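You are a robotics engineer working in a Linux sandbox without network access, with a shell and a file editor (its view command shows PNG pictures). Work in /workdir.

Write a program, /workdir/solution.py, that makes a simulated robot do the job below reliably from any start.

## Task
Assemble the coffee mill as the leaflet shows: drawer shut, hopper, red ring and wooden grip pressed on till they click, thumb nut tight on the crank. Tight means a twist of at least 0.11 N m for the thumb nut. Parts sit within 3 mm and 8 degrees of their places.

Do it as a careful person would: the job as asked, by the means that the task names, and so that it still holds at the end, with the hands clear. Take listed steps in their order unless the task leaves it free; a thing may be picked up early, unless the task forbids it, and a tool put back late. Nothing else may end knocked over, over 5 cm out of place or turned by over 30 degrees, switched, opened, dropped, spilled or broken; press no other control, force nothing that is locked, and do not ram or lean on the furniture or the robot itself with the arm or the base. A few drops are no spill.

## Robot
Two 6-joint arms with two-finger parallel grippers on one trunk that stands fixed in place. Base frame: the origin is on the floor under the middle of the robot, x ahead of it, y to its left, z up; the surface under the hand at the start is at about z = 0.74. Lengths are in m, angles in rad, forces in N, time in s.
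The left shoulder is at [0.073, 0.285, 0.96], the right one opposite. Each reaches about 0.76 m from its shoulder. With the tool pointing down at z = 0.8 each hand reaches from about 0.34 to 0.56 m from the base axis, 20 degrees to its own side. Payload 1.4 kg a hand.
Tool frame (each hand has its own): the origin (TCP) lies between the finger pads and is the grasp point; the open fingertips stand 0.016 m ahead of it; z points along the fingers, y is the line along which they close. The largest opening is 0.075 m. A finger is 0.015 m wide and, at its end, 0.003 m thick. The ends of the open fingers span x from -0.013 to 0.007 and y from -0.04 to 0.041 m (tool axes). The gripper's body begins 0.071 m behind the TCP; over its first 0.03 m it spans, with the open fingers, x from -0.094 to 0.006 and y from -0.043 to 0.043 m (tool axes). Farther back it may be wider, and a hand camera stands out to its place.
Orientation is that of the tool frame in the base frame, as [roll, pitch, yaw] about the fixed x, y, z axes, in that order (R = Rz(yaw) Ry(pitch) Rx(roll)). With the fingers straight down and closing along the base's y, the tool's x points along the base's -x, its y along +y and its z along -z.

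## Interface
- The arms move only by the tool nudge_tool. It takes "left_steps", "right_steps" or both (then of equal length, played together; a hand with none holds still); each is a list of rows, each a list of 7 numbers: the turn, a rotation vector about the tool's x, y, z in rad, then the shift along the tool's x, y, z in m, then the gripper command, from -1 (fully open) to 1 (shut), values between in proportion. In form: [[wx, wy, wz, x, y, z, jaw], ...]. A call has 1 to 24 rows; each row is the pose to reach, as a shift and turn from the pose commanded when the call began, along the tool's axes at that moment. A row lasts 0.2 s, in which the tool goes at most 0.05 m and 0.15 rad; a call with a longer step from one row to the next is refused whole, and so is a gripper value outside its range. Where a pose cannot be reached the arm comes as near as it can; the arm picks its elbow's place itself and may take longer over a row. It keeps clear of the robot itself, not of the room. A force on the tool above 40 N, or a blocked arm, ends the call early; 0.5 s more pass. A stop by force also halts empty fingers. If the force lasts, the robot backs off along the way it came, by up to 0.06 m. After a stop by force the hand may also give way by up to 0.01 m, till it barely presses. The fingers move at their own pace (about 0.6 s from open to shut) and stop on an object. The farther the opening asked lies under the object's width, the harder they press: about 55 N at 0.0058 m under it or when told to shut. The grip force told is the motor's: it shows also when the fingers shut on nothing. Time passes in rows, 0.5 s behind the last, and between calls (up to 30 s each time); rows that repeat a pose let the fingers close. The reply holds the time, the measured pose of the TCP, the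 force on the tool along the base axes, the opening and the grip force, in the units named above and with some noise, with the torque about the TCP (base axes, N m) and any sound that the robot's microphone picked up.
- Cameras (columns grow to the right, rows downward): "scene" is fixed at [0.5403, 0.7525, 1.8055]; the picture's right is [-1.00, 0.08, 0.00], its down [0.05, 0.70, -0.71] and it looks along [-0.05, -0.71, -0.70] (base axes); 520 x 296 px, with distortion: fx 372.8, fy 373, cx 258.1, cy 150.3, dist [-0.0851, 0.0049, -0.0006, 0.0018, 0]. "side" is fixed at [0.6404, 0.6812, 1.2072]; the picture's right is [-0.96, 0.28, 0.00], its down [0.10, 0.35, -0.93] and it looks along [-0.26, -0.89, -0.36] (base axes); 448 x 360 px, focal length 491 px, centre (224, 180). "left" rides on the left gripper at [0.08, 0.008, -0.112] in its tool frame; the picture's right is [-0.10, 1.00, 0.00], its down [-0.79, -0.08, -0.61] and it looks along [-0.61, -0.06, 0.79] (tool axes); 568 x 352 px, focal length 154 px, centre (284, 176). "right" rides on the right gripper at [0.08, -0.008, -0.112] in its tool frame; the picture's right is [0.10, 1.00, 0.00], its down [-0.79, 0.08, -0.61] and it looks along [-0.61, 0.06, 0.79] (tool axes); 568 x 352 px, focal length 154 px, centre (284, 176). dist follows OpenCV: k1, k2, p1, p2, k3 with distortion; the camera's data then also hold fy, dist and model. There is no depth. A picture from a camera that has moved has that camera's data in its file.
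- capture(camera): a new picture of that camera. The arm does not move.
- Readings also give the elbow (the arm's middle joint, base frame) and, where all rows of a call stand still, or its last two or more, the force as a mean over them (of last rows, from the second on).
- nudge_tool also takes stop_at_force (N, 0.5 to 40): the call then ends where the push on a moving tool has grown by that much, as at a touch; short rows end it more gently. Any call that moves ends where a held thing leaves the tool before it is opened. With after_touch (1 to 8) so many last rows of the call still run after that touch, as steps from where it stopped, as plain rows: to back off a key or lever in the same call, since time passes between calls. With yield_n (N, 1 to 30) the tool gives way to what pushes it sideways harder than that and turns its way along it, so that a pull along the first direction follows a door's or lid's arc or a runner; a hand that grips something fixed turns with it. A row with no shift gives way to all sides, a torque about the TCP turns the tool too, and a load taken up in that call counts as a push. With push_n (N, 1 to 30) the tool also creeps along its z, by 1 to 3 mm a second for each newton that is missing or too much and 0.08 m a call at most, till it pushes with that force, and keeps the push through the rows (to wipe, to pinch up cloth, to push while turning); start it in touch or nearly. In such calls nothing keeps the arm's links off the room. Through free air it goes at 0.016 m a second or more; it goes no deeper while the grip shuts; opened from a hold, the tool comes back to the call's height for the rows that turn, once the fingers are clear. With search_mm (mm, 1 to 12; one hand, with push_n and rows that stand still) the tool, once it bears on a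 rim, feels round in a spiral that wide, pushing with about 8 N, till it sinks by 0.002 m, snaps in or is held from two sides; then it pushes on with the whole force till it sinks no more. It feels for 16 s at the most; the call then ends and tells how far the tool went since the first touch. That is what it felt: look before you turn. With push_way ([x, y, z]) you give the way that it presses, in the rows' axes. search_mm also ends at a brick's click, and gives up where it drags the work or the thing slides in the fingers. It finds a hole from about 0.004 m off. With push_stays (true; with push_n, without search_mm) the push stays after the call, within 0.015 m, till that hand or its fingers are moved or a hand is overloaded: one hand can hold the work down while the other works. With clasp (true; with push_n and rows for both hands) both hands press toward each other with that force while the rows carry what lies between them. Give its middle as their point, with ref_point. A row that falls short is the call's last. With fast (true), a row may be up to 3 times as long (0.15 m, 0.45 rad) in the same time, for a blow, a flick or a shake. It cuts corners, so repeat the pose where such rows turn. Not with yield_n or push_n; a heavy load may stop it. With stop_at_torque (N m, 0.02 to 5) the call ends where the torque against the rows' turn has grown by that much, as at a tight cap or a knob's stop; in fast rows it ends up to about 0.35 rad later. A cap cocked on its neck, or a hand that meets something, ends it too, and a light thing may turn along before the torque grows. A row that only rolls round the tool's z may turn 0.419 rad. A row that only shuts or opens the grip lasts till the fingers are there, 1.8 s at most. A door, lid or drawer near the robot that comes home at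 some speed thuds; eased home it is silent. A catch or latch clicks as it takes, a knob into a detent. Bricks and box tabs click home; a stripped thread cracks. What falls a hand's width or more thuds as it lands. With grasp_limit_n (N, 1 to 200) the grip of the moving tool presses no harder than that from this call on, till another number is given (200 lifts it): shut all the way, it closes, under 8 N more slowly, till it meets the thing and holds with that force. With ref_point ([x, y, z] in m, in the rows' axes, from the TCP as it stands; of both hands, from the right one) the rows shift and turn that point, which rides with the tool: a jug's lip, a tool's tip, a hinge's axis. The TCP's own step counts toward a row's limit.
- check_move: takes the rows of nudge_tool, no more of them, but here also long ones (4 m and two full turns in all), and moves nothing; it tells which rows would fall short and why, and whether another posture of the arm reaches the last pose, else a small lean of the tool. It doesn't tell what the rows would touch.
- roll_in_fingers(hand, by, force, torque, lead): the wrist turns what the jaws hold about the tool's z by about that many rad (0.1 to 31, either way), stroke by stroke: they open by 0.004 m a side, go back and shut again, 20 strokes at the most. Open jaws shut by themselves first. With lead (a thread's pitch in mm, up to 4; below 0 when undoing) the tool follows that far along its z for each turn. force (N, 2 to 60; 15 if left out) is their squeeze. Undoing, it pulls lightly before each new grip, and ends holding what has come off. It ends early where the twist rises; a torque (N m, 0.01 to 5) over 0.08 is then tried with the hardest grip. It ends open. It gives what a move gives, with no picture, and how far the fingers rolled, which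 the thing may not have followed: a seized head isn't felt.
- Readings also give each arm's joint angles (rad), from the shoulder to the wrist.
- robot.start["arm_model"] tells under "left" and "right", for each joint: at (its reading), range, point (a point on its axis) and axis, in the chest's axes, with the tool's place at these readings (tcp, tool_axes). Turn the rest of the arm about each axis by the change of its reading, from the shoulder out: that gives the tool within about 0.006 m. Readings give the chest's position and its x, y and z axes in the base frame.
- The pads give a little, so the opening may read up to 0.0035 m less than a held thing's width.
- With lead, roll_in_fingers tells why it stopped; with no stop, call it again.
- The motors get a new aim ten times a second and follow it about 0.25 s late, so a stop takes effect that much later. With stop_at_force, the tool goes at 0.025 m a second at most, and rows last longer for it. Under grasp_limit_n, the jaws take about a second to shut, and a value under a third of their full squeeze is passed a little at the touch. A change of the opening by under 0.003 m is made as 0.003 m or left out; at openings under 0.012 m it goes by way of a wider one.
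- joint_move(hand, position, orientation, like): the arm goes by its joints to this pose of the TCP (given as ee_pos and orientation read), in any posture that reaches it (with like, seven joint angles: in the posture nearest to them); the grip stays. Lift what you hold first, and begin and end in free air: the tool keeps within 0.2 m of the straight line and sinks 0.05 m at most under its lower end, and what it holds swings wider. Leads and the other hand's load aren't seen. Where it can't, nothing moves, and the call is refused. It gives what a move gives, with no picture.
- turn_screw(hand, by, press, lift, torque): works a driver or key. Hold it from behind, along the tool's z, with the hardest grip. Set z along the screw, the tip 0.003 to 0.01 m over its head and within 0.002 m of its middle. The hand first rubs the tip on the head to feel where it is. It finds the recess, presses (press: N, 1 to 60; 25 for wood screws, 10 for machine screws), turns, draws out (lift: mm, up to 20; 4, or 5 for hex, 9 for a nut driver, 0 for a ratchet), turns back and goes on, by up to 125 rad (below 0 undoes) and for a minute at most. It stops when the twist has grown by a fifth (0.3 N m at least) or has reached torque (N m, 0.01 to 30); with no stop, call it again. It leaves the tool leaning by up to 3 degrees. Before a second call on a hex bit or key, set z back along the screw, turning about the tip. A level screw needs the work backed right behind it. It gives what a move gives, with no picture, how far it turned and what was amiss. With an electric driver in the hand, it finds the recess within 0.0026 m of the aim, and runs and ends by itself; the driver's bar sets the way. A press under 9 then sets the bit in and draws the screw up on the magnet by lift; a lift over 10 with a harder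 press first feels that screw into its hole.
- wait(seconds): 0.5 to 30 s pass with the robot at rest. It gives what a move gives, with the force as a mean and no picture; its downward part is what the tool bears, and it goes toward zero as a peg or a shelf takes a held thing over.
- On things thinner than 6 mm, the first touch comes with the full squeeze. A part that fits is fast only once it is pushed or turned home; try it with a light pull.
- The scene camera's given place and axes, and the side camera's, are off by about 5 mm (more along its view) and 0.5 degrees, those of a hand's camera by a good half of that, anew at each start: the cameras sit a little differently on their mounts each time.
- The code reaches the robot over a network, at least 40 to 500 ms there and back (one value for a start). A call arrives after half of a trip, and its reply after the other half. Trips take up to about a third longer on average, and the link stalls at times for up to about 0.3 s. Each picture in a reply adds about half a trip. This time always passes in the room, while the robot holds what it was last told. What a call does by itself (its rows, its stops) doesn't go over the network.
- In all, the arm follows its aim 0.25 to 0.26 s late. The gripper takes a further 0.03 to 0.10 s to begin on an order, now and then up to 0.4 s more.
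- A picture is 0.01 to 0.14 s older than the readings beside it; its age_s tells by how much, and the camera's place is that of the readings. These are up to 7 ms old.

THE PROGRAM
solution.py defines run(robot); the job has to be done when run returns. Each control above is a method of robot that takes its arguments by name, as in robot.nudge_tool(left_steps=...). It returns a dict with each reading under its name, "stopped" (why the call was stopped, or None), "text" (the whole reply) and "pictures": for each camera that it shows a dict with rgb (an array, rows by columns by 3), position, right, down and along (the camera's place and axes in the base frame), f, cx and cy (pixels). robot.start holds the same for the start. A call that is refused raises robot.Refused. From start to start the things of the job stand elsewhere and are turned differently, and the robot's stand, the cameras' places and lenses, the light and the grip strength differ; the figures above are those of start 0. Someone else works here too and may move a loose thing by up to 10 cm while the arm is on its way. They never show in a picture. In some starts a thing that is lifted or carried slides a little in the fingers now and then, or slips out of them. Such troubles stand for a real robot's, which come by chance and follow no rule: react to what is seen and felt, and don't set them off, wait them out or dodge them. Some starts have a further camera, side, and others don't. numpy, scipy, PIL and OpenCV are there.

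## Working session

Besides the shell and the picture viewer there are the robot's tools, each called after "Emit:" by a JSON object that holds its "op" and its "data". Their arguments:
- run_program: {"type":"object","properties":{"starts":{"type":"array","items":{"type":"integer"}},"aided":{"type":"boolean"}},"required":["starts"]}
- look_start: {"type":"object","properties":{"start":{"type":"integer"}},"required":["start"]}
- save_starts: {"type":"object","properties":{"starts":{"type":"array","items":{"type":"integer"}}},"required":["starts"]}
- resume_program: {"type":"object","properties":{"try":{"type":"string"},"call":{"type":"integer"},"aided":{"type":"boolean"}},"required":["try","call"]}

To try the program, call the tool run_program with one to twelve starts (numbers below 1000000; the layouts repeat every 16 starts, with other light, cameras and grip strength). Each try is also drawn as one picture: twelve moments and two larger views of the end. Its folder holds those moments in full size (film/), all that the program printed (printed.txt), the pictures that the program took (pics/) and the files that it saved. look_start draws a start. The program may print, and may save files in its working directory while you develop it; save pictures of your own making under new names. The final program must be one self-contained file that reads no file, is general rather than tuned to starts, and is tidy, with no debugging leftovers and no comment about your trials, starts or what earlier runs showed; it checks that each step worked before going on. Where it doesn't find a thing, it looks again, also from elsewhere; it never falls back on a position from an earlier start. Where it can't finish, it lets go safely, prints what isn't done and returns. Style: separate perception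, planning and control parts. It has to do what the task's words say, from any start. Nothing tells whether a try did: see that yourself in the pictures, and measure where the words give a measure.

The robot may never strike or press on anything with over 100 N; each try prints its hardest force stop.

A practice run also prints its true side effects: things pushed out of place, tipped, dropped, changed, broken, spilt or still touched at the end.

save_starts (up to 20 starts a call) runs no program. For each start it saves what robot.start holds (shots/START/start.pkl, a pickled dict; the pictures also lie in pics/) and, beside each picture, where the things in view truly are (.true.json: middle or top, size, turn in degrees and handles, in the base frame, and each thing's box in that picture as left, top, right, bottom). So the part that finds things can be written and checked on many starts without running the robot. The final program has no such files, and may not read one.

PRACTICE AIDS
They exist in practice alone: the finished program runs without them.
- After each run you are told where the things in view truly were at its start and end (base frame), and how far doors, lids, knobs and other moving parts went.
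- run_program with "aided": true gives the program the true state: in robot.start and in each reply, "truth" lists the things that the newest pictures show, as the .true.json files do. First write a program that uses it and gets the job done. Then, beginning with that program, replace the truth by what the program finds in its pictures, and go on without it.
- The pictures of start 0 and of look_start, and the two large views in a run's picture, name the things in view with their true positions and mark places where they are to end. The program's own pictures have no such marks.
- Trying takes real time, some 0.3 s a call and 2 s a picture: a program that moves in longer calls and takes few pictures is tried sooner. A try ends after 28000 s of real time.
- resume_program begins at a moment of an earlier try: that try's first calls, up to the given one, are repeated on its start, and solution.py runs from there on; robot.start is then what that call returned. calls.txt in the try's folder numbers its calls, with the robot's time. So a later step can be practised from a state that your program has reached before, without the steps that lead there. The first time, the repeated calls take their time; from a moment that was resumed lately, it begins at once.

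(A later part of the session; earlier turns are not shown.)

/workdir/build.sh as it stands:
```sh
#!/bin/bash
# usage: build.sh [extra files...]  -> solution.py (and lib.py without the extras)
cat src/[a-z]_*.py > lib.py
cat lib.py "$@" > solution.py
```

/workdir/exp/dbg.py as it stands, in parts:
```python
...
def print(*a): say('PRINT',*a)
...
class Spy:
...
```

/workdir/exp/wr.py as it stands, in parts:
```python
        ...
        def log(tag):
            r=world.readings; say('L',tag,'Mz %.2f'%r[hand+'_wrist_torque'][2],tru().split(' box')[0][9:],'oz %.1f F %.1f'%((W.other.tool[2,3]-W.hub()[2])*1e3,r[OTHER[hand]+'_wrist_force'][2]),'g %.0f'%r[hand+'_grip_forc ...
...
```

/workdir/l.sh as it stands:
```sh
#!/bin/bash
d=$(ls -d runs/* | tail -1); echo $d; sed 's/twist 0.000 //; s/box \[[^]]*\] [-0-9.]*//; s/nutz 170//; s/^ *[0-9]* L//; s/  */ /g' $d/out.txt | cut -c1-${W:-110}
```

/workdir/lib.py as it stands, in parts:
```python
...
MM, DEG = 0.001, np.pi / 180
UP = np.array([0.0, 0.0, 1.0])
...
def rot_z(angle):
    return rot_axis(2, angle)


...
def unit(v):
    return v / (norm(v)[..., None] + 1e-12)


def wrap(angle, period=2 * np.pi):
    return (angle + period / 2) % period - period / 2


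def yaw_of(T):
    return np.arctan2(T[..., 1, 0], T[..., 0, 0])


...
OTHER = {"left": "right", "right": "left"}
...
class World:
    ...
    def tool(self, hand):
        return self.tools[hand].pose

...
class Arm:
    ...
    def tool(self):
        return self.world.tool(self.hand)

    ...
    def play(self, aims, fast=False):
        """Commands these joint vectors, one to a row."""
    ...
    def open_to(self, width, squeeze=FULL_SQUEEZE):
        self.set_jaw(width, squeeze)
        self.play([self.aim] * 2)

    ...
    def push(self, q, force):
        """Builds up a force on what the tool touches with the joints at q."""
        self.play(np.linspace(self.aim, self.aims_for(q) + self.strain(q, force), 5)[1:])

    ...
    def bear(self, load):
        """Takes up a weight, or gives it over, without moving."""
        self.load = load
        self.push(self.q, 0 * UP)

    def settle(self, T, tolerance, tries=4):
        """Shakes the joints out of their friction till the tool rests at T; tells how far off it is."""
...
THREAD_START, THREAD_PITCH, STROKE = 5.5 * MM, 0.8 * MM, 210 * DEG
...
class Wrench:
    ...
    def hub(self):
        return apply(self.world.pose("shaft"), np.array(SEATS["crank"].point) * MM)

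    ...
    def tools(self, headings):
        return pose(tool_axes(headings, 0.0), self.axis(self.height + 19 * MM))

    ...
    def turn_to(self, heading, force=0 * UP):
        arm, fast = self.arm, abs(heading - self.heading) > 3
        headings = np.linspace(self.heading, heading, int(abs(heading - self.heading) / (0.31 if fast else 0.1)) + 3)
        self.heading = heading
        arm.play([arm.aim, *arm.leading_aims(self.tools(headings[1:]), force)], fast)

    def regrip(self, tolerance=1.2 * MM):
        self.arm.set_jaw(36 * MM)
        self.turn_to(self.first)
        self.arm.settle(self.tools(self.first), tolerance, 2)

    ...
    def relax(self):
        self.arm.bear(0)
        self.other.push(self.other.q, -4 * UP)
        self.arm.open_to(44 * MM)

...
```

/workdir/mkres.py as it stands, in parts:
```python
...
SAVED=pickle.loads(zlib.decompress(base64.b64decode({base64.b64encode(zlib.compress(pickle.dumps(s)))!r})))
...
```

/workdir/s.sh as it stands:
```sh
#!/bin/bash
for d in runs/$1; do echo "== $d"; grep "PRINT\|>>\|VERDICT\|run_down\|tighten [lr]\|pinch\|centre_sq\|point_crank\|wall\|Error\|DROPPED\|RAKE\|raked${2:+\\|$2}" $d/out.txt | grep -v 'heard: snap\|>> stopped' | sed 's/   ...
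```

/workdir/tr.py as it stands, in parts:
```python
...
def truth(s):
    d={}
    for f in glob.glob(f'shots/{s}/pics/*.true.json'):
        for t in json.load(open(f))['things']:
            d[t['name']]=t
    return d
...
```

Emit:
{"op": "run_program", "data": {"starts": [22,28,29,33,16,18,19,20], "aided": true}}

```text
start 22: the program ran to its end; ended at 1420 s after 572 calls; force stops 0; side effects: none; picture: runs/036_start22/film.png
truly, at the start (base frame, m): mill box middle [0.517, -0.078, 0.788], turned -88.0 degrees; grounds drawer middle [0.46, 0.073, 0.762], turned 75.0 degrees; ring burr middle [0.652, 0.258, 0.75], turned -145.0 degrees; burr shaft middle [0.657, 0.11, 0.807], turned -107.0 degrees; crank middle [0.361, -0.063, 0.752], turned -76.0 degrees; bean hopper middle [0.609, -0.22, 0.77], turned 109.0 degrees; grind ring middle [0.323, -0.196, 0.747], turned 166.0 degrees; thumb nut middle [0.483, -0.33, 0.749], turned -76.0 degrees; wooden grip middle [0.563, -0.362, 0.758], turned -155.0 degrees
truly, at the end (base frame, m): mill box middle [0.308, 0.08, 0.788], turned 164.0 degrees; grounds drawer middle [0.313, 0.1, 0.772], turned 164.0 degrees; ring burr middle [0.308, 0.081, 0.834], turned 164.0 degrees; burr shaft middle [0.307, 0.08, 0.86], turned 161.0 degrees; crank middle [0.274, 0.089, 0.912], turned 164.0 degrees; bean hopper middle [0.308, 0.08, 0.855], turned 164.0 degrees; grind ring middle [0.307, 0.08, 0.893], turned 132.0 degrees; thumb nut middle [0.307, 0.08, 0.92], turned 45.0 degrees; wooden grip middle [0.24, 0.099, 0.928], turned 131.0 degrees; shaft block middle [0.655, 0.11, 0.751], turned -107.0 degrees

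start 28: the program ran to its end; ended at 1403 s after 642 calls; force stops 0; side effects: none; picture: runs/036_start28/film.png
truly, at the start (base frame, m): mill box middle [0.53, -0.34, 0.788], turned -60.0 degrees; grounds drawer middle [0.63, 0.026, 0.762], turned 85.0 degrees; ring burr middle [0.509, 0.126, 0.75], turned -28.0 degrees; burr shaft middle [0.621, 0.165, 0.807], turned -88.0 degrees; crank middle [0.325, -0.099, 0.752], turned 2.0 degrees; bean hopper middle [0.491, -0.039, 0.77], turned 78.0 degrees; grind ring middle [0.459, -0.16, 0.747], turned 145.0 degrees; thumb nut middle [0.616, -0.162, 0.749], turned 66.0 degrees; wooden grip middle [0.713, -0.134, 0.758], turned -159.0 degrees
truly, at the end (base frame, m): mill box middle [0.302, 0.025, 0.788], turned 106.0 degrees; grounds drawer middle [0.322, 0.03, 0.772], turned 106.0 degrees; ring burr middle [0.302, 0.025, 0.834], turned -75.0 degrees; burr shaft middle [0.302, 0.026, 0.86], turned -79.0 degrees; crank middle [0.292, 0.059, 0.912], turned 106.0 degrees; bean hopper middle [0.302, 0.025, 0.855], turned 105.0 degrees; grind ring middle [0.302, 0.026, 0.893], turned -126.0 degrees; thumb nut middle [0.302, 0.026, 0.92], turned -34.0 degrees; wooden grip middle [0.282, 0.093, 0.928], turned 38.0 degrees; shaft block middle [0.617, 0.167, 0.751], turned -88.0 degrees

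start 29: the program ran to its end; ended at 1485 s after 659 calls; force stops 0; side effects: none; picture: runs/036_start29/film.png
truly, at the start (base frame, m): mill box middle [0.519, 0.11, 0.788], turned 169.0 degrees; grounds drawer middle [0.34, 0.264, 0.762], turned 46.0 degrees; ring burr middle [0.583, 0.235, 0.75], turned -73.0 degrees; burr shaft middle [0.637, 0.408, 0.807], turned -95.0 degrees; crank middle [0.377, 0.119, 0.752], turned -138.0 degrees; bean hopper middle [0.668, 0.123, 0.77], turned 104.0 degrees; grind ring middle [0.643, -0.056, 0.747], turned -44.0 degrees; thumb nut middle [0.507, -0.069, 0.749], turned -52.0 degrees; wooden grip middle [0.361, 0.035, 0.758], turned -39.0 degrees; shaft block middle [0.637, 0.408, 0.751], turned -95.0 degrees
truly, at the end (base frame, m): mill box middle [0.304, -0.054, 0.788], turned 60.0 degrees; grounds drawer middle [0.321, -0.065, 0.772], turned 60.0 degrees; ring burr middle [0.304, -0.054, 0.834], turned -120.0 degrees; burr shaft middle [0.303, -0.054, 0.86], turned 148.0 degrees; crank middle [0.321, -0.024, 0.912], turned 60.0 degrees; bean hopper middle [0.304, -0.054, 0.855], turned 60.0 degrees; grind ring middle [0.304, -0.054, 0.893], turned -116.0 degrees; thumb nut middle [0.304, -0.054, 0.92], turned -79.0 degrees; wooden grip middle [0.339, 0.007, 0.928], turned -83.0 degrees; shaft block middle [0.636, 0.406, 0.751], turned -95.0 degrees

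start 33: the program ran to its end; ended at 1520 s after 717 calls; force stops 0; side effects: none; picture: runs/036_start33/film.png
truly, at the start (base frame, m): mill box middle [0.549, 0.094, 0.788], turned 108.0 degrees; grounds drawer middle [0.624, 0.373, 0.762], turned -154.0 degrees; ring burr middle [0.397, 0.391, 0.75], turned -4.0 degrees; burr shaft middle [0.503, 0.229, 0.807], turned -124.0 degrees; crank middle [0.545, -0.169, 0.752], turned -102.0 degrees; bean hopper middle [0.399, 0.238, 0.77], turned -175.0 degrees; grind ring middle [0.682, 0.218, 0.747], turned -58.0 degrees; thumb nut middle [0.497, -0.124, 0.749], turned 78.0 degrees; wooden grip middle [0.367, 0.121, 0.758], turned 4.0 degrees; shaft block middle [0.503, 0.229, 0.751], turned -124.0 degrees
truly, at the end (base frame, m): mill box middle [0.306, 0.001, 0.788], turned 46.0 degrees; grounds drawer middle [0.321, -0.013, 0.772], turned 46.0 degrees; ring burr middle [0.307, 0.001, 0.834], turned -134.0 degrees; burr shaft middle [0.306, 0.001, 0.86], turned 45.0 degrees; crank middle [0.329, 0.026, 0.912], turned 46.0 degrees; bean hopper middle [0.306, 0.001, 0.855], turned 46.0 degrees; grind ring middle [0.306, 0.001, 0.893], turned 95.0 degrees; thumb nut middle [0.306, 0.001, 0.92], turned 22.0 degrees; wooden grip middle [0.354, 0.052, 0.928], turned -69.0 degrees; shaft block middle [0.5, 0.23, 0.751], turned -124.0 degrees

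start 16: the program ran to its end; ended at 1914 s after 848 calls; force stops 0; side effects: none; picture: runs/036_start16/film.png
truly, at the start (base frame, m): mill box middle [0.487, -0.109, 0.788], turned -149.0 degrees; grounds drawer middle [0.597, -0.206, 0.762], turned -35.0 degrees; ring burr middle [0.668, 0.031, 0.75], turned -127.0 degrees; burr shaft middle [0.693, -0.119, 0.807], turned -164.0 degrees; crank middle [0.291, -0.205, 0.752], turned 149.0 degrees; bean hopper middle [0.396, -0.322, 0.77], turned -96.0 degrees; grind ring middle [0.39, -0.604, 0.747], turned -175.0 degrees; thumb nut middle [0.427, -0.441, 0.749], turned 17.0 degrees; wooden grip middle [0.38, -0.536, 0.758], turned -66.0 degrees
truly, at the end (base frame, m): mill box middle [0.304, 0.003, 0.788], turned 149.0 degrees; grounds drawer middle [0.315, 0.02, 0.772], turned 149.0 degrees; ring burr middle [0.305, 0.003, 0.834], turned 149.0 degrees; burr shaft middle [0.304, 0.002, 0.86], turned 149.0 degrees; crank middle [0.274, 0.02, 0.912], turned 149.0 degrees; bean hopper middle [0.304, 0.003, 0.855], turned -31.0 degrees; grind ring middle [0.304, 0.003, 0.893], turned -64.0 degrees; thumb nut middle [0.303, 0.003, 0.92], turned 113.0 degrees; wooden grip middle [0.243, 0.038, 0.928], turned 99.0 degrees; leaflet middle [0.648, -0.492, 0.873], turned -128.0 degrees

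start 18: the program ran to its end; ended at 1459 s after 664 calls; force stops 0; side effects: none; picture: runs/036_start18/film.png
truly, at the start (base frame, m): mill box middle [0.567, -0.013, 0.788], turned -73.0 degrees; grounds drawer middle [0.462, 0.35, 0.762], turned 167.0 degrees; ring burr middle [0.41, 0.167, 0.75], turned -133.0 degrees; burr shaft middle [0.625, 0.359, 0.807], turned -61.0 degrees; crank middle [0.491, 0.127, 0.752], turned 116.0 degrees; bean hopper middle [0.526, -0.308, 0.77], turned 74.0 degrees; grind ring middle [0.516, 0.232, 0.747], turned -57.0 degrees; thumb nut middle [0.4, 0.024, 0.749], turned 174.0 degrees; wooden grip middle [0.348, 0.086, 0.758], turned -23.0 degrees; shaft block middle [0.625, 0.359, 0.751], turned -61.0 degrees
truly, at the end (base frame, m): mill box middle [0.297, -0.028, 0.788], turned 15.0 degrees; grounds drawer middle [0.303, -0.048, 0.772], turned 15.0 degrees; ring burr middle [0.297, -0.029, 0.834], turned -165.0 degrees; burr shaft middle [0.297, -0.028, 0.86], turned 103.0 degrees; crank middle [0.33, -0.018, 0.912], turned 16.0 degrees; bean hopper middle [0.297, -0.028, 0.855], turned 15.0 degrees; grind ring middle [0.297, -0.028, 0.893], turned 119.0 degrees; thumb nut middle [0.297, -0.028, 0.919], turned -119.0 degrees; wooden grip middle [0.364, -0.008, 0.928], turned -143.0 degrees; shaft block middle [0.621, 0.36, 0.751], turned -61.0 degrees

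start 19: the program ran to its end; ended at 1675 s after 685 calls; force stops 0; side effects: none; picture: runs/036_start19/film.png
truly, at the start (base frame, m): mill box middle [0.625, 0.231, 0.788], turned 75.0 degrees; grounds drawer middle [0.351, 0.198, 0.762], turned -172.0 degrees; ring burr middle [0.456, 0.451, 0.75], turned 19.0 degrees; burr shaft middle [0.583, 0.477, 0.807], turned -115.0 degrees; crank middle [0.377, 0.06, 0.752], turned 30.0 degrees; bean hopper middle [0.759, -0.063, 0.77], turned 65.0 degrees; grind ring middle [0.525, 0.369, 0.747], turned -7.0 degrees; thumb nut middle [0.537, -0.051, 0.749], turned -166.0 degrees; wooden grip middle [0.513, -0.191, 0.758], turned -34.0 degrees
truly, at the end (base frame, m): mill box middle [0.301, -0.045, 0.788], turned 45.0 degrees; grounds drawer middle [0.316, -0.059, 0.772], turned 45.0 degrees; ring burr middle [0.301, -0.046, 0.834], turned -135.0 degrees; burr shaft middle [0.302, -0.045, 0.86], turned -138.0 degrees; crank middle [0.325, -0.021, 0.912], turned 45.0 degrees; bean hopper middle [0.301, -0.045, 0.855], turned 45.0 degrees; grind ring middle [0.302, -0.045, 0.893], turned -20.0 degrees; thumb nut middle [0.302, -0.045, 0.919], turned -2.0 degrees; wooden grip middle [0.351, 0.005, 0.928], turned -35.0 degrees; shaft block middle [0.579, 0.476, 0.751], turned -115.0 degrees

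start 20: the program ran to its end; ended at 1362 s after 595 calls; force stops 0; side effects: none; picture: runs/036_start20/film.png
truly, at the start (base frame, m): mill box middle [0.53, -0.003, 0.788], turned -88.0 degrees; grounds drawer middle [0.447, 0.186, 0.762], turned 98.0 degrees; ring burr middle [0.46, 0.307, 0.75], turned -115.0 degrees; burr shaft middle [0.614, 0.134, 0.807], turned -106.0 degrees; crank middle [0.44, -0.232, 0.752], turned 106.0 degrees; bean hopper middle [0.577, -0.263, 0.77], turned 98.0 degrees; grind ring middle [0.354, -0.082, 0.747], turned 65.0 degrees; thumb nut middle [0.745, -0.33, 0.749], turned -114.0 degrees; wooden grip middle [0.417, 0.023, 0.758], turned 68.0 degrees; shaft block middle [0.614, 0.134, 0.751], turned -106.0 degrees
truly, at the end (base frame, m): mill box middle [0.322, 0.026, 0.788], turned 180.0 degrees; grounds drawer middle [0.322, 0.047, 0.772], turned 180.0 degrees; ring burr middle [0.322, 0.026, 0.834], turned 179.0 degrees; burr shaft middle [0.322, 0.026, 0.86], turned 177.0 degrees; crank middle [0.288, 0.026, 0.912], turned 180.0 degrees; bean hopper middle [0.322, 0.026, 0.855], turned 179.0 degrees; grind ring middle [0.322, 0.026, 0.893], turned 99.0 degrees; thumb nut middle [0.322, 0.026, 0.919], turned -50.0 degrees; wooden grip middle [0.252, 0.026, 0.928], turned 6.0 degrees; shaft block middle [0.612, 0.135, 0.751], turned -106.0 degrees
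```

```bash
cd /workdir && python t27.py '036_*' && W=130 ./s.sh '036_*' | grep -v VERDICT
```

```text
036_start16  ns0 325 stop th 2160 ns 325 (55) end th 2161 s-c   0/  0 z0 174.66-174.61 193.99-194.00 184.31-184.32 zstop 170.02
036_start18  ns0 138 stop th 2160 ns 138 (48) end th 2160 s-c  -3/ -3 z0 174.62-174.63 194.00-193.85 184.30-184.31 zstop 169.98
036_start19  ns0 136 stop th 2161 ns 135 (45) end th 2160 s-c  -2/ -3 z0 174.72-174.62 193.91-193.79 184.30-184.26 zstop 169.97
036_start20  ns0 133 stop th 2159 ns 134 (44) end th 2160 s-c  -3/ -3 z0 174.72-174.69 193.83-193.78 184.30-184.26 zstop 169.97
036_start22  ns0 244 stop th 2160 ns 244 (64) end th 2160 s-c  -3/ -3 z0 174.66-174.73 193.95-193.80 184.26-184.25 zstop 169.97
036_start28  ns0  45 stop th 2160 ns  45 (45) end th 2160 s-c  -6/ -5 z0 174.70-174.71 193.98-193.83 184.30-184.25 zstop 170.00
036_start29  ns0 133 stop th 2160 ns 133 (43) end th 2160 s-c  -1/ -2 z0 174.61-174.62 193.98-193.90 184.30-184.28 zstop 169.98
036_start33  ns0 336 stop th 2160 ns 336 (66) end th 2159 s-c   0/ -1 z0 174.65-174.59 194.01-194.02 184.30-184.36 zstop 170.02
== runs/036_start16
 33 !! stand the box ready: the box isn't where it was
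 93 !! shut the drawer: stopped in row 5 (left hand): the held thing left the tool
377 >> heard: thud / stopped in row 4 (right hand): the held thing left the tool
377 !! fit the ring: stopped in row 4 (right hand): the held thing left the tool
608 pinch right w 24.4 nutz 174 c 88 s-c 0 n-s 58 tilt 9 
627 run_down right w 24.4 nutz 171 c 87 s-c 0 n-s 49 tilt 5 
742 tighten right w 24.0 nutz 170 c 79 s-c 0 n-s -35 tilt 1 
811 pinch right w 46.8 nutz 170 c 79 s-c 0 n-s -36 tilt 0 
846 point_crank right w 72.8 nutz 170 c 149 s-c 0 n-s -36 tilt 1 
848 The mill is assembled.
848 wall 2221 cpu 143
== runs/036_start18
 80 !! shut the drawer: the drawer isn't where it was
135 !! shut the drawer: the drawer sticks
482 pinch right w 24.4 nutz 174 c 85 s-c -1 n-s 132 tilt 10 
497 run_down right w 24.2 nutz 171 c 82 s-c -2 n-s 131 tilt 4 
586 tighten right w 24.0 nutz 170 c 75 s-c -3 n-s 138 tilt 1 
636 pinch right w 47.1 nutz 170 c 75 s-c -3 n-s 138 tilt 0 
662 point_crank right w 73.0 nutz 170 c 16 s-c -3 n-s 138 tilt 0 
664 The mill is assembled.
664 wall 1916 cpu 101
== runs/036_start19
 44 !! stand the box ready: stopped in row 9 (left hand): the held thing left the tool
496 pinch right w 24.6 nutz 174 c 90 s-c 0 n-s -26 tilt 7 
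514 run_down right w 24.4 nutz 171 c 87 s-c -1 n-s 107 tilt 4 
597 tighten right w 24.3 nutz 170 c 81 s-c -2 n-s 135 tilt 1 
655 pinch right w 46.8 nutz 170 c 81 s-c -3 n-s 135 tilt 0 
683 point_crank right w 72.8 nutz 170 c 45 s-c -3 n-s 136 tilt 0 
685 The mill is assembled.
685 wall 2007 cpu 110
== runs/036_start20
 57 !! shut the drawer: the drawer isn't where it was
401 pinch left w 24.2 nutz 174 c -57 s-c 0 n-s -16 tilt 8 
418 run_down left w 24.1 nutz 171 c -57 s-c -1 n-s 127 tilt 4 
506 tighten left w 23.9 nutz 170 c -64 s-c -3 n-s 134 tilt 1 
568 pinch left w 46.9 nutz 170 c -63 s-c -3 n-s 133 tilt 1 
594 point_crank left w 72.9 nutz 170 c 180 s-c -3 n-s 133 tilt 0 
595 The mill is assembled.
595 wall 1784 cpu 101
== runs/036_start22
191 !! fit the hopper: stopped in row 5 (right hand): the held thing left the tool
427 pinch left w 24.5 nutz 174 c -59 s-c 0 n-s 109 tilt 8 
448 run_down left w 24.1 nutz 170 c -62 s-c 0 n-s 44 tilt 2 
489 tighten left w 23.8 nutz 170 c -70 s-c -3 n-s -116 tilt 1 
544 pinch left w 46.8 nutz 170 c -69 s-c -3 n-s -116 tilt 1 
571 point_crank left w 72.7 nutz 170 c 164 s-c -3 n-s -116 tilt 0 
572 The mill is assembled.
572 wall 1650 cpu 109
== runs/036_start28
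418 pinch left w 24.4 nutz 174 c -56 s-c 0 n-s 92 tilt 8 
433 run_down left w 24.4 nutz 171 c -57 s-c 0 n-s 76 tilt 4 
538 tighten left w 23.9 nutz 170 c -68 s-c -6 n-s 45 tilt 1 
609 pinch left w 46.8 nutz 170 c -68 s-c -5 n-s 45 tilt 0 
641 point_crank left w 72.8 nutz 170 c 106 s-c -5 n-s 45 tilt 0 
642 The mill is assembled.
642 wall 1765 cpu 102
== runs/036_start29
227 !! fit the hopper: the hopper isn't as it was
459 pinch right w 24.3 nutz 174 c 87 s-c 0 n-s 107 tilt 10 
474 run_down right w 24.1 nutz 171 c 85 s-c -1 n-s 96 tilt 4 
557 tighten right w 24.1 nutz 170 c 74 s-c -1 n-s 133 tilt 1 
637 pinch right w 46.7 nutz 170 c 74 s-c -2 n-s 133 tilt 1 
657 point_crank right w 72.8 nutz 170 c 60 s-c -2 n-s 133 tilt 1 
659 The mill is assembled.
659 wall 1786 cpu 107
== runs/036_start33
107 !! shut the drawer: the drawer sticks
498 pinch right w 24.6 nutz 174 c 90 s-c 0 n-s 27 tilt 8 
516 run_down right w 24.6 nutz 171 c 88 s-c 0 n-s 38 tilt 5 
629 tighten right w 24.5 nutz 170 c 80 s-c 0 n-s -24 tilt 1 
686 pinch right w 46.9 nutz 170 c 80 s-c -1 n-s -24 tilt 1 
715 point_crank right w 72.9 nutz 170 c 46 s-c -1 n-s -23 tilt 0 
717 The mill is assembled.
717 wall 1908 cpu 100
```

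```bash
cd /workdir && cp -r src src_036 && for d in runs/036_*; do echo "$d: $(sed -n '/run_down/,/tighten [lr]/p' $d/out.txt | grep twist | awk '{printf "%s ", $5}' | sed 's/0\././g' | rev | cut -c1-110 | rev)"; done; sed -n '/run_down/,/tighten [lr]/p' runs/036_start28/out.txt | tail -14 | sed 's/twist 0.000 //; s/  */ /g'
```

```text
runs/036_start16: 
runs/036_start18: 
runs/036_start19: 
runs/036_start20: 
runs/036_start22: 
runs/036_start28: 
runs/036_start29: 
runs/036_start33: 
515 Mz 0.08 nutz 170 c -63 s-c -1 n-s 87 tilt 2 box [0.302, 0.025] 106.0 oz 7.1 F 7
516 Mz 0.07 nutz 170 c -63 s-c -1 n-s 82 tilt 2 box [0.302, 0.025] 106.0 oz 7.0 F 7
517 Mz 0.06 nutz 170 c -63 s-c -1 n-s 77 tilt 2 box [0.302, 0.025] 106.0 oz 7.1 F 7
518 Mz 0.07 nutz 170 c -63 s-c -1 n-s 72 tilt 2 box [0.302, 0.025] 106.0 oz 7.2 F 8
519 Mz 0.12 nutz 170 c -63 s-c -1 n-s 67 tilt 1 box [0.302, 0.025] 106.0 oz 7.2 F 6
520 Mz 0.13 nutz 170 c -63 s-c -1 n-s 62 tilt 1 box [0.302, 0.025] 106.0 oz 7.3 F 8
521 Mz 0.10 nutz 170 c -63 s-c -1 n-s 57 tilt 1 box [0.302, 0.025] 106.0 oz 7.4 F 8
522 Mz 0.10 nutz 170 c -63 s-c -1 n-s 52 tilt 1 box [0.302, 0.025] 106.0 oz 7.5 F 8
523 Mz 0.07 nutz 170 c -63 s-c -1 n-s 47 tilt 1 box [0.302, 0.025] 106.0 oz 7.4 F 7
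532 Mz 0.20 nutz 170 c -64 s-c -1 n-s 45 tilt 1 box [0.302, 0.025] 106.0 oz 7.6 F 5
533 Mz 0.30 nutz 170 c -66 s-c -3 n-s 45 tilt 1 box [0.302, 0.025] 106.0 oz 7.5 F 6
534 Mz 0.32 nutz 170 c -68 s-c -4 n-s 45 tilt 1 box [0.302, 0.025] 106.0 oz 7.5 F 7
535 Mz 0.34 nutz 170 c -69 s-c -5 n-s 45 tilt 1 box [0.302, 0.025] 106.0 oz 7.6 F 7
538 tighten left w 23.9 nutz 170 c -68 s-c -6 n-s 45 tilt 1 box [0.302, 0.025] 106.0bash: rev: command not found
bash: rev: command not found
bash: rev: command not found
bash: rev: command not found
bash: rev: command not found
bash: rev: command not found
bash: rev: command not found
bash: rev: command not found
bash: rev: command not found
bash: rev: command not found
bash: rev: command not found
bash: rev: command not found
bash: rev: command not found
bash: rev: command not found
bash: rev: command not found
bash: rev: command not found
```

View /workdir/runs/036_start16/film.png

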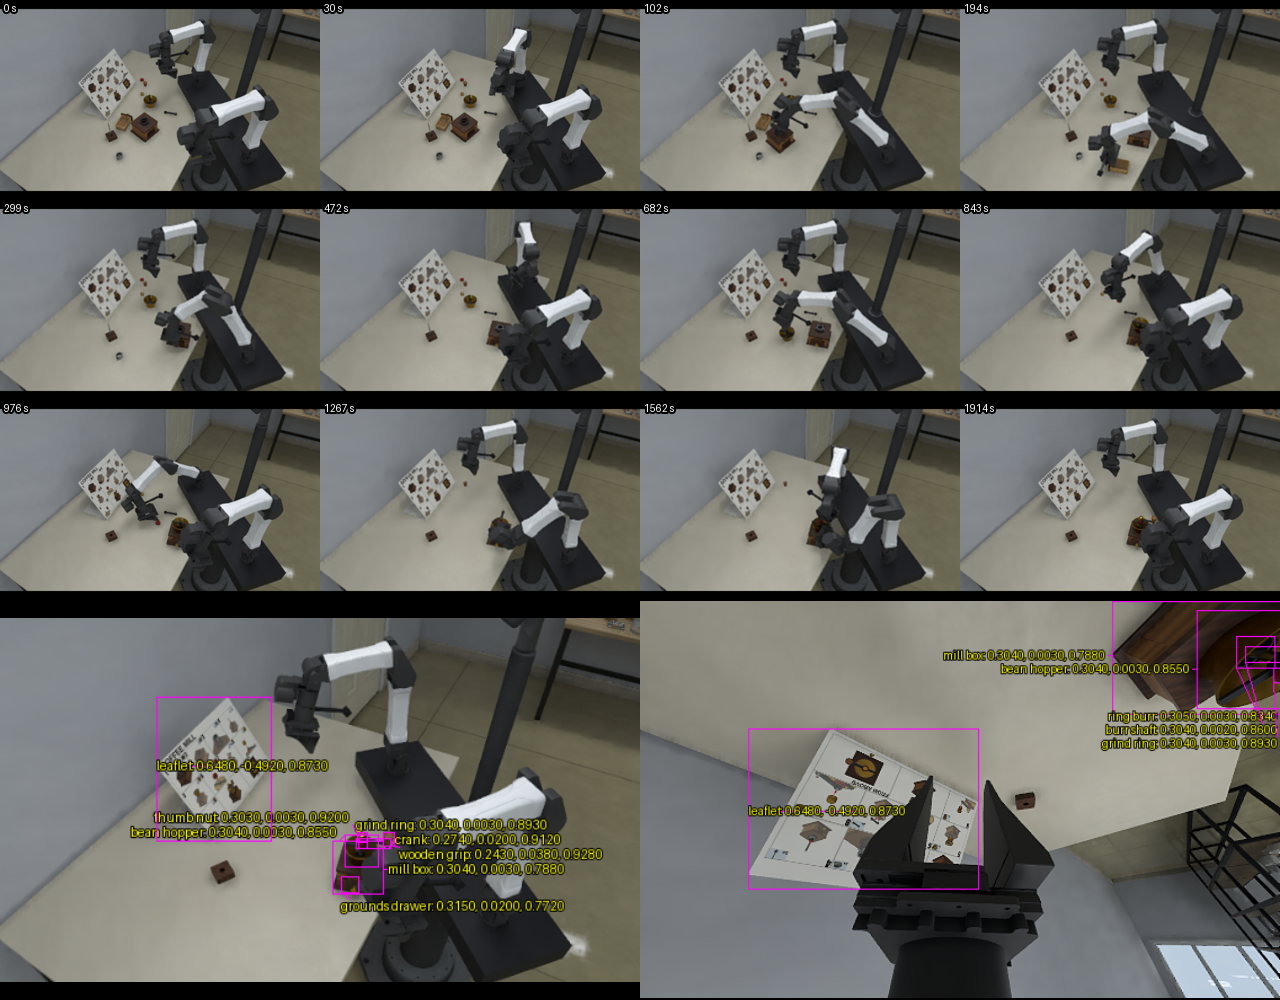

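```bash
cd /workdir && cat > t30.py <<'E'
import sys,glob,re
for g in sys.argv[1:]:
  for d in sorted(glob.glob('runs/'+g)):
    t=open(d+'/out.txt').read()
    m=re.findall(r'run_down.*?tighten [lr]',t,re.S)
    if not m: print(d,'none'); continue
    rows=re.findall(r'(\d+) +twist \S+ Mz (\S+)(?: .*?s-c (\S+) n-s (\S+))?',m[-1])
    print(d[5:],len(rows),'max before %.2f |'%max([float(r[1]) for r in rows[:-8]] or [0]),' '.join('%s%s'%(r[1][-3:],'(%s,%s)'%(r[2],r[3]) if r[2] else '') for r in rows[-8:]))
E
python t30.py '036_*'
```

```text
036_start16 95 max before 0.19 | .16(0,-18) .09(-1,-22) .23(0,-26) .20(0,-29) .23(-1,-32) .27(0,-35) .29(-1,-35) .27(0,-35)
036_start18 76 max before 0.16 | .15(-3,154) .09(-3,149) .08(-2,145) .10(-2,140) .22(-3,138) .23(-3,138) .27(-3,137) .28(-3,138)
036_start19 71 max before 0.20 | .12(-2,157) .16(-3,153) .16(-3,148) .20(-3,143) .22(-3,139) .27(-2,136) .33(-3,136) .35(-2,135)
036_start20 76 max before 0.19 | .09(-1,151) .12(-1,146) .12(-1,141) .16(-1,136) .26(-2,134) .23(-2,134) .30(-3,134) .29(-2,133)
036_start22 36 max before 0.13 | .13(1,-97) .18(1,-101) .14(0,-105) .19(0,-110) .23(0,-114) .30(0,-116) .24(-2,-116) .29(-3,-116)
036_start28 84 max before 0.15 | .13(-1,62) .10(-1,57) .10(-1,52) .07(-1,47) .20(-1,45) .30(-3,45) .32(-4,45) .34(-5,45)
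036_start29 71 max before 0.18 | .17(-1,151) .22(-1,147) .18(-1,143) .23(-2,140) .24(-2,137) .21(-1,134) .32(-1,133) .46(-2,133)
036_start33 94 max before 0.16 | .23(0,-21) .23(0,-22) .19(-1,-21) .24(0,-22) .28(0,-24) .17(-1,-23) .35(-1,-24) .35(0,-24)
```

```bash
cd /workdir && cat l.sh mkres.py exp/wr.py; for i in 1 2 5; do echo "--- x$i"; cat exp/x$i.py; done; ls runs | grep '^03[0-5]'
```

```text
#!/bin/bash
d=$(ls -d runs/* | tail -1); echo $d; sed 's/twist 0.000 //; s/box \[[^]]*\] [-0-9.]*//; s/nutz 170//; s/^ *[0-9]* L//; s/  */ /g' $d/out.txt | cut -c1-${W:-110}
import sys,pickle,base64,zlib
from lg2 import *
run,call=sys.argv[1],int(sys.argv[2]); d=load(run)
i=max(k for k in caps(d) if k<=call)
s=dict(d['log'][i]['world']); cmd={h:read_pose(d['start'],h) for h in HANDS}; jaw={h:-1. for h in HANDS}
if len(sys.argv)>3:
    g={'pickle':pickle}; exec(open(sys.argv[3]).read(),g); cmd={h:forward(h,g['SAVED']['aim'][h]) for h in HANDS}
for l in d['log'][:call]:
    for h in HANDS:
        if h+'_steps' in l['args']:
            r=l['args'][h+'_steps'][-1]; cmd[h]=cmd[h]@pose(rot_exp(r[:3]),r[3:6]); jaw[h]=r[6]
            if l['reply']['stopped']: cmd[h]=read_pose(l['reply'],h)
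s.update(aim={h:inverse(h,cmd[h]) for h in HANDS},jaw=jaw,droop={h:d['marks']['put the grip on']['arms'][h][1] for h in HANDS})
open('exp/res.py','w').write(f'''
import base64,zlib
SAVED=pickle.loads(zlib.decompress(base64.b64decode({base64.b64encode(zlib.compress(pickle.dumps(s)))!r})))
def restore(w,arms,start):
    s=SAVED
    for f,(p,v) in zip(w.frames,s['frames']): f.parent=None if p is None else w.frames[p]; f.value=v
    n=len(s['cov']); w.cov[:n,:n]=s['cov']; w.known=set(s['known']); w.take_readings(start)
    for h in HANDS: arms[h].aim=s['aim'][h]; arms[h].jaw=s['jaw'][h]
FIRST=pickle.loads({pickle.dumps({**{k:v for k,v in d['start'].items() if k not in('pictures','truth')},'pictures':{c:{k:v for k,v in p.items() if k!='rgb'} for c,p in d['start']['pictures'].items()}})!r})
''')
print('snapshot',i,{h:difference(cmd[h],read_pose([l for l in d['log'][:call] if l['call']!='capture'][-1]['reply'],h))*1e3 for h in HANDS})

def run(robot):
    spy=Spy(robot)
    try:
        [p.update(rgb=np.full((40,40,3),99,np.uint8)) for p in FIRST['pictures'].values()]; now=robot.start; spy.start=FIRST; handler=Handler(spy); world=handler.world
        restore(world,handler.arms,now)
        W=Wrench.__new__(Wrench); W.handler,W.world,W.planner=handler,world,handler.planner
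        hand=min(HANDS,key=lambda h:world.tool(h)[2,2]); W.arm,W.other=handler.arms[hand],handler.arms[OTHER[hand]]
        W.first=bearing(hand,W.hub())+STROKE/2; W.heading=W.first; W.height=0.; W.backstop=W.other.tool; W.other.squeeze=20
        W.arm.droop=W.arm.aim-W.arm.q; W.other.droop=SAVED['droop'][OTHER[hand]]
        def log(tag):
            r=world.readings; say('L',tag,'Mz %.2f'%r[hand+'_wrist_torque'][2],tru().split(' box')[0][9:],'oz %.1f F %.1f'%((W.other.tool[2,3]-W.hub()[2])*1e3,r[OTHER[hand]+'_wrist_force'][2]),'g %.0f'%r[hand+'_grip_force'],'tb %.0f'%(wrap(W.turn_between_hands())/DEG),*[(np.array(r[h+'_wrist_force'])@rot_z(Spy.truth['crank']['yaw']*DEG)).round().astype(int) for h in (hand,OTHER[hand])],*[Spy.truth[n]['tilt'] for n in ('box','hopper','shaft')])
        experiment(W,W.arm,W.other,log)
    except BaseException: say(traceback.format_exc())
--- x1

def experiment(W,arm,other,log):
    log('start'); W.regrip(); arm.open_to(0,24)
    for k in range(4): W.turn_to(W.heading-6*DEG); log('seat')
    W.tighten(); log('tight')
    W.turn_to(W.heading+4*DEG); arm.open_to(.036); log('open')
    W.turn_to(W.first-STROKE); arm.settle(W.tools(W.heading),1.2*MM,2)
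    other.settle(raised(other.tool,1.5*MM),.3*MM,2); log('unloaded')
    for g in (3,5,8,12,16,22,30,40):
        if W.heading>W.first-30*DEG:
            arm.open_to(.036); W.turn_to(W.first-STROKE); arm.settle(W.tools(W.heading),1.2*MM,2)
        arm.open_to(0,g); arm.play([arm.aim]*4)
        for k in range(3): W.turn_to(W.heading+8*DEG); log('back %d'%g)
--- x2

def ladder(W,arm,other,log):
    W.turn_to(W.heading+3*DEG); arm.open_to(.036); log('open')
    W.turn_to(W.first-STROKE); arm.settle(W.tools(W.heading),1.2*MM,2)
    T=other.tool; T[2,3]=W.hub()[2]+11*MM
    other.settle(T,.3*MM,2); log('unloaded')
    ns=lambda: Spy.truth['nut']['yaw']-Spy.truth['shaft']['yaw']
    n0=ns()
    for g in (4,8,12,16,22,30,40,55):
        arm.open_to(0,g); arm.play([arm.aim]*4)
        for k in range(4): W.turn_to(W.heading+6*DEG); log('back %d'%g)
        if wrap(ns()-n0,360)>8: break
def experiment(W,arm,other,log):
    log('start'); W.regrip(); arm.open_to(0)
    W.turn_to(W.heading-18*DEG)
    for k in range(12):
        W.turn_to(W.heading-4*DEG); log('seat')
        if wrap(Spy.truth['shaft']['yaw']-Spy.truth['crank']['yaw'],90)<-18.5: break
    ladder(W,arm,other,log)
--- x5

def experiment(W,arm,other,log):
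    log('start'); W.regrip(); arm.open_to(0)
    out=unit((W.crank_end(0)-W.hub())*[1,1,0]); F=-5*out+2*np.cross(out,UP)-4*UP
    other.push(other.q,-10*UP); log('lean')
    for k in range(9):
        W.turn_to(W.heading-5*DEG,F); log('seat')
    W.turn_to(W.heading+2*DEG); arm.open_to(.036); log('open')
    other.bear(0); log('bear')
    W.regrip()
    for f in (8,11,13,15,17): other.push(other.joints_for(T:=other.tool if f==8 else T),-f*UP); log('lean %d'%f)
030_start33
031_start33
032_start33
033_start33
034_start33
035_start33
```

```bash
cd /workdir && grep -n "tighten right\|let_go_of" runs/036_start33/out.txt | head -3 && python - <<'E'
import re
s=open('exp/wr.py').read()
s=s.replace("'tb %.0f'%(wrap(W.turn_between_hands())/DEG),","'h %.0f'%(wrap(yaw_of(W.arm.tool))/DEG),").replace(",*[(np.array(r[h+'_wrist_force'])@rot_z(Spy.truth['crank']['yaw']*DEG)).round().astype(int) for h in (hand,OTHER[hand])]","")
s=s.replace("W.heading=W.first;","W.heading=W.first-((yaw_of(W.tools(W.first)) if not setattr(W,'height',0.) else 0)-yaw_of(W.arm.tool)+.3)%(2*np.pi)+.3;")
s=s.replace("W.arm.droop=W.arm.aim-W.arm.q;","W.arm.droop=SAVED['droop'][hand];")
open('exp/wr.py','w').write(s)
open('exp/x6.py','w').write('''

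def ladder(W,arm,other,log,F):
    arm.bear(0); arm.open_to(.036); log('open')
    W.turn_to(W.first-STROKE); arm.settle(W.tools(W.heading),1.2*MM,2)
    ns=lambda: Spy.truth['nut']['yaw']-Spy.truth['shaft']['yaw']
    n0=ns()
    for g in (4,8,12,16,22,30,40,55):
        arm.open_to(0,g); arm.play([arm.aim]*4)
        for k in range(3): W.turn_to(W.heading+5*DEG); log('back %d'%g)
        if wrap(ns()-n0,360)>8: break
def experiment(W,arm,other,log):
    out=unit((other.tool[:3,3]-W.hub())*[1,1,0]); F=-5*out+2*np.cross(out,UP)-4*UP
    log('start'); ladder(W,arm,other,log,F)
    W.regrip(); arm.open_to(0); other.push(other.q,-7.5*UP); log('lean')
    for k in range(14): W.turn_to(W.heading-4*DEG,F); log('seat')
    arm.play([arm.aim]*10); log('hold')
    W.relax(); ladder(W,arm,other,log,F)
''')
E
python mkres.py 036_start33 629; ./build.sh exp/dbg.py exp/res.py exp/wr.py exp/x6.py; python -c "import solution"
```

```text
179:629   tighten right w 24.5 nutz 170 c 80 s-c 0 n-s -24 tilt 1 box [0.306, 0.001] 46.0
180:632   let_go_of_crank right w 50.5 nutz 170 c 80 s-c -1 n-s -23 tilt 1 box [0.306, 0.001] 46.0
189:689   let_go_of_crank right w 72.9 nutz 170 c 80 s-c -1 n-s -24 tilt 1 box [0.306, 0.001] 46.0
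snapshot 494 {'left': array([  1.04,   3.38, -13.28,  50.01,  15.48,  30.48]), 'right': array([ 0.99, -1.87,  0.26, -3.  , -2.42, -2.15])}
```

```bash
cd /workdir && tail -12 solution.py && ls runs | tail -3
```

```text
    n0=ns()
    for g in (4,8,12,16,22,30,40,55):
        arm.open_to(0,g); arm.play([arm.aim]*4)
        for k in range(3): W.turn_to(W.heading+5*DEG); log('back %d'%g)
        if wrap(ns()-n0,360)>8: break
def experiment(W,arm,other,log):
    out=unit((other.tool[:3,3]-W.hub())*[1,1,0]); F=-5*out+2*np.cross(out,UP)-4*UP
    log('start'); ladder(W,arm,other,log,F)
    W.regrip(); arm.open_to(0); other.push(other.q,-7.5*UP); log('lean')
    for k in range(14): W.turn_to(W.heading-4*DEG,F); log('seat')
    arm.play([arm.aim]*10); log('hold')
    W.relax(); ladder(W,arm,other,log,F)
036_start28
036_start29
036_start33
```

Emit:
{"op": "resume_program", "data": {"try": "036_start33", "call": 629, "aided": true}}

```text
start 33: the program ran to its end; ended at 1437 s after 69 calls; force stops 0; side effects: mill crank is still touched; mill nut is still touched; picture: runs/037_start33/film.png
truly, at the start (base frame, m): mill box middle [0.549, 0.094, 0.788], turned 108.0 degrees; grounds drawer middle [0.624, 0.373, 0.762], turned -154.0 degrees; ring burr middle [0.397, 0.391, 0.75], turned -4.0 degrees; burr shaft middle [0.503, 0.229, 0.807], turned -124.0 degrees; crank middle [0.545, -0.169, 0.752], turned -102.0 degrees; bean hopper middle [0.399, 0.238, 0.77], turned -175.0 degrees; grind ring middle [0.682, 0.218, 0.747], turned -58.0 degrees; thumb nut middle [0.497, -0.124, 0.749], turned 78.0 degrees; wooden grip middle [0.367, 0.121, 0.758], turned 4.0 degrees; shaft block middle [0.503, 0.229, 0.751], turned -124.0 degrees
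truly, at the end (base frame, m): mill box middle [0.306, 0.001, 0.788], turned 46.0 degrees; grounds drawer middle [0.321, -0.013, 0.772], turned 46.0 degrees; ring burr middle [0.307, 0.001, 0.834], turned -134.0 degrees; burr shaft middle [0.306, 0.001, 0.86], turned 53.0 degrees; crank middle [0.315, 0.035, 0.911], turned 75.0 degrees; bean hopper middle [0.306, 0.001, 0.855], turned 46.0 degrees; grind ring middle [0.306, 0.001, 0.893], turned 103.0 degrees; thumb nut middle [0.306, 0.002, 0.92], turned 40.0 degrees; wooden grip middle [0.367, 0.121, 0.758], turned 4.0 degrees; shaft block middle [0.5, 0.23, 0.751], turned -124.0 degrees
```

```bash
cd /workdir && ./l.sh
```

```text
runs/037_start33
 start Mz 0.00 c 80 s-c 0 n-s -24 tilt 1 oz 9.3 F 3.5 g 0 h -81 0 0 1
 open Mz -0.04 c 80 s-c 0 n-s -24 tilt 1 oz 9.3 F 2.4 g 0 h -81 0 0 1
 back 4 Mz -0.05 c 80 s-c 0 n-s -24 tilt 1 oz 9.4 F 3.5 g 7 h 131 0 0 1
 back 4 Mz -0.10 c 80 s-c 0 n-s -24 tilt 1 oz 9.4 F 3.7 g 5 h 136 0 0 1
 back 4 Mz -0.05 c 80 s-c 0 n-s -24 tilt 1 oz 9.4 F 4.1 g 4 h 141 0 0 1
 back 8 Mz -0.11 c 80 s-c 0 n-s -24 tilt 1 oz 9.4 F 2.4 g 4 h 146 0 0 1
 back 8 Mz -0.03 c 80 s-c 0 n-s -24 tilt 1 oz 9.3 F 2.8 g 5 h 151 0 0 1
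 back 8 Mz -0.08 c 80 s-c 0 n-s -24 tilt 1 oz 9.3 F 3.1 g 5 h 156 0 0 1
 back 12 Mz -0.11 c 81 s-c -1 n-s -23 tilt 1 oz 9.6 F 4.3 g 12 h 160 0 0 1
 back 12 Mz -0.12 c 81 s-c 0 n-s -24 tilt 1 oz 9.6 F 3.9 g 13 h 165 0 0 1
 back 12 Mz -0.13 c 81 s-c 0 n-s -24 tilt 1 oz 9.6 F 3.1 g 12 h 170 0 0 1
 back 16 Mz -0.10 c 81 s-c 0 n-s -23 tilt 1 oz 9.6 F 4.0 g 13 h 175 0 0 1
 back 16 Mz -0.06 c 81 s-c 0 n-s -23 tilt 1 oz 9.6 F 4.2 g 12 h -179 0 0 1
 back 16 Mz -0.09 c 81 s-c 0 n-s -23 tilt 1 oz 9.6 F 3.7 g 16 h -174 0 0 1
 back 22 Mz -0.14 c 81 s-c 0 n-s -23 tilt 1 oz 9.6 F 3.6 g 23 h -170 0 0 1
 back 22 Mz -0.17 c 82 s-c -1 n-s -22 tilt 1 oz 9.3 F 3.6 g 23 h -165 0 0 1
 back 22 Mz -0.19 c 82 s-c 0 n-s -23 tilt 1 oz 9.4 F 3.6 g 23 h -160 0 0 1
 back 30 Mz -0.21 c 83 s-c 0 n-s -21 tilt 1 oz 9.6 F 3.3 g 30 h -156 0 0 1
 back 30 Mz -0.15 c 84 s-c -1 n-s -16 tilt 1 oz 9.7 F 3.7 g 29 h -150 0 0 1
 back 30 Mz -0.15 c 84 s-c -1 n-s -11 tilt 1 oz 9.7 F 4.4 g 30 h -145 0 0 1
 lean Mz -0.03 c 83 s-c -1 n-s -11 tilt 1 oz 8.6 F 6.5 g 59 h -24 0 0 1
 seat Mz 0.17 c 82 s-c 0 n-s -13 tilt 1 oz 8.7 F 6.5 g 60 h -27 0 0 1
 seat Mz 0.21 c 82 s-c -1 n-s -17 tilt 1 oz 8.5 F 6.1 g 60 h -31 0 0 1
 seat Mz 0.21 c 81 s-c 0 n-s -20 tilt 1 oz 8.6 F 6.1 g 60 h -35 0 0 1
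 seat Mz 0.28 c 81 s-c -1 n-s -23 tilt 1 oz 8.5 F 6.5 g 60 h -38 0 0 1
 seat Mz 0.31 c 80 s-c -3 n-s -24 tilt 1 oz 7.6 F 5.1 g 60 h -42 0 0 1
 seat Mz 0.34 c 79 s-c -6 n-s -23 tilt 1 oz 7.7 F 5.7 g 60 h -46 0 0 1
 seat Mz 0.34 c 78 s-c -8 n-s -24 tilt 1 oz 7.4 F 5.8 g 60 h -50 0 0 1
 seat Mz 0.35 c 77 s-c -11 n-s -23 tilt 1 oz 7.9 F 5.2 g 59 h -54 0 0 1
 seat Mz 0.34 c 77 s-c -14 n-s -24 tilt 1 oz 7.8 F 4.8 g 60 h -57 0 0 1
 seat Mz 0.41 c 76 s-c -17 n-s -23 tilt 1 oz 8.0 F 5.7 g 60 h -61 0 0 1
 seat Mz 0.37 c 76 s-c -19 n-s -23 tilt 1 oz 8.0 F 6.8 g 60 h -65 0 0 1
 seat Mz 0.51 c 75 s-c -19 n-s -24 tilt 1 oz 8.0 F 5.9 g 60 h -69 0 0 1
 seat Mz 0.42 c 74 s-c -21 n-s -24 tilt 1 oz 8.1 F 5.9 g 60 h -73 0 0 1
 seat Mz 0.47 c 74 s-c -24 n-s -23 tilt 1 oz 8.1 F 5.9 g 60 h -77 0 0 1
 hold Mz 0.38 c 74 s-c -24 n-s -24 tilt 1 oz 8.1 F 5.5 g 60 h -77 0 0 1
 open Mz 0.00 c 74 s-c -23 n-s -24 tilt 1 oz 8.6 F 4.4 g 0 h -77 0 0 1
 back 4 Mz -0.09 c 74 s-c -21 n-s -22 tilt 1 oz 8.6 F 3.9 g 7 h 131 0 0 1
 back 4 Mz -0.06 c 75 s-c -22 n-s -17 tilt 1 oz 8.5 F 3.4 g 8 h 136 0 0 1
 back 4 Mz -0.04 c 75 s-c -22 n-s -13 tilt 1 oz 8.5 F 3.9 g 8 h 141 0 0 1
```

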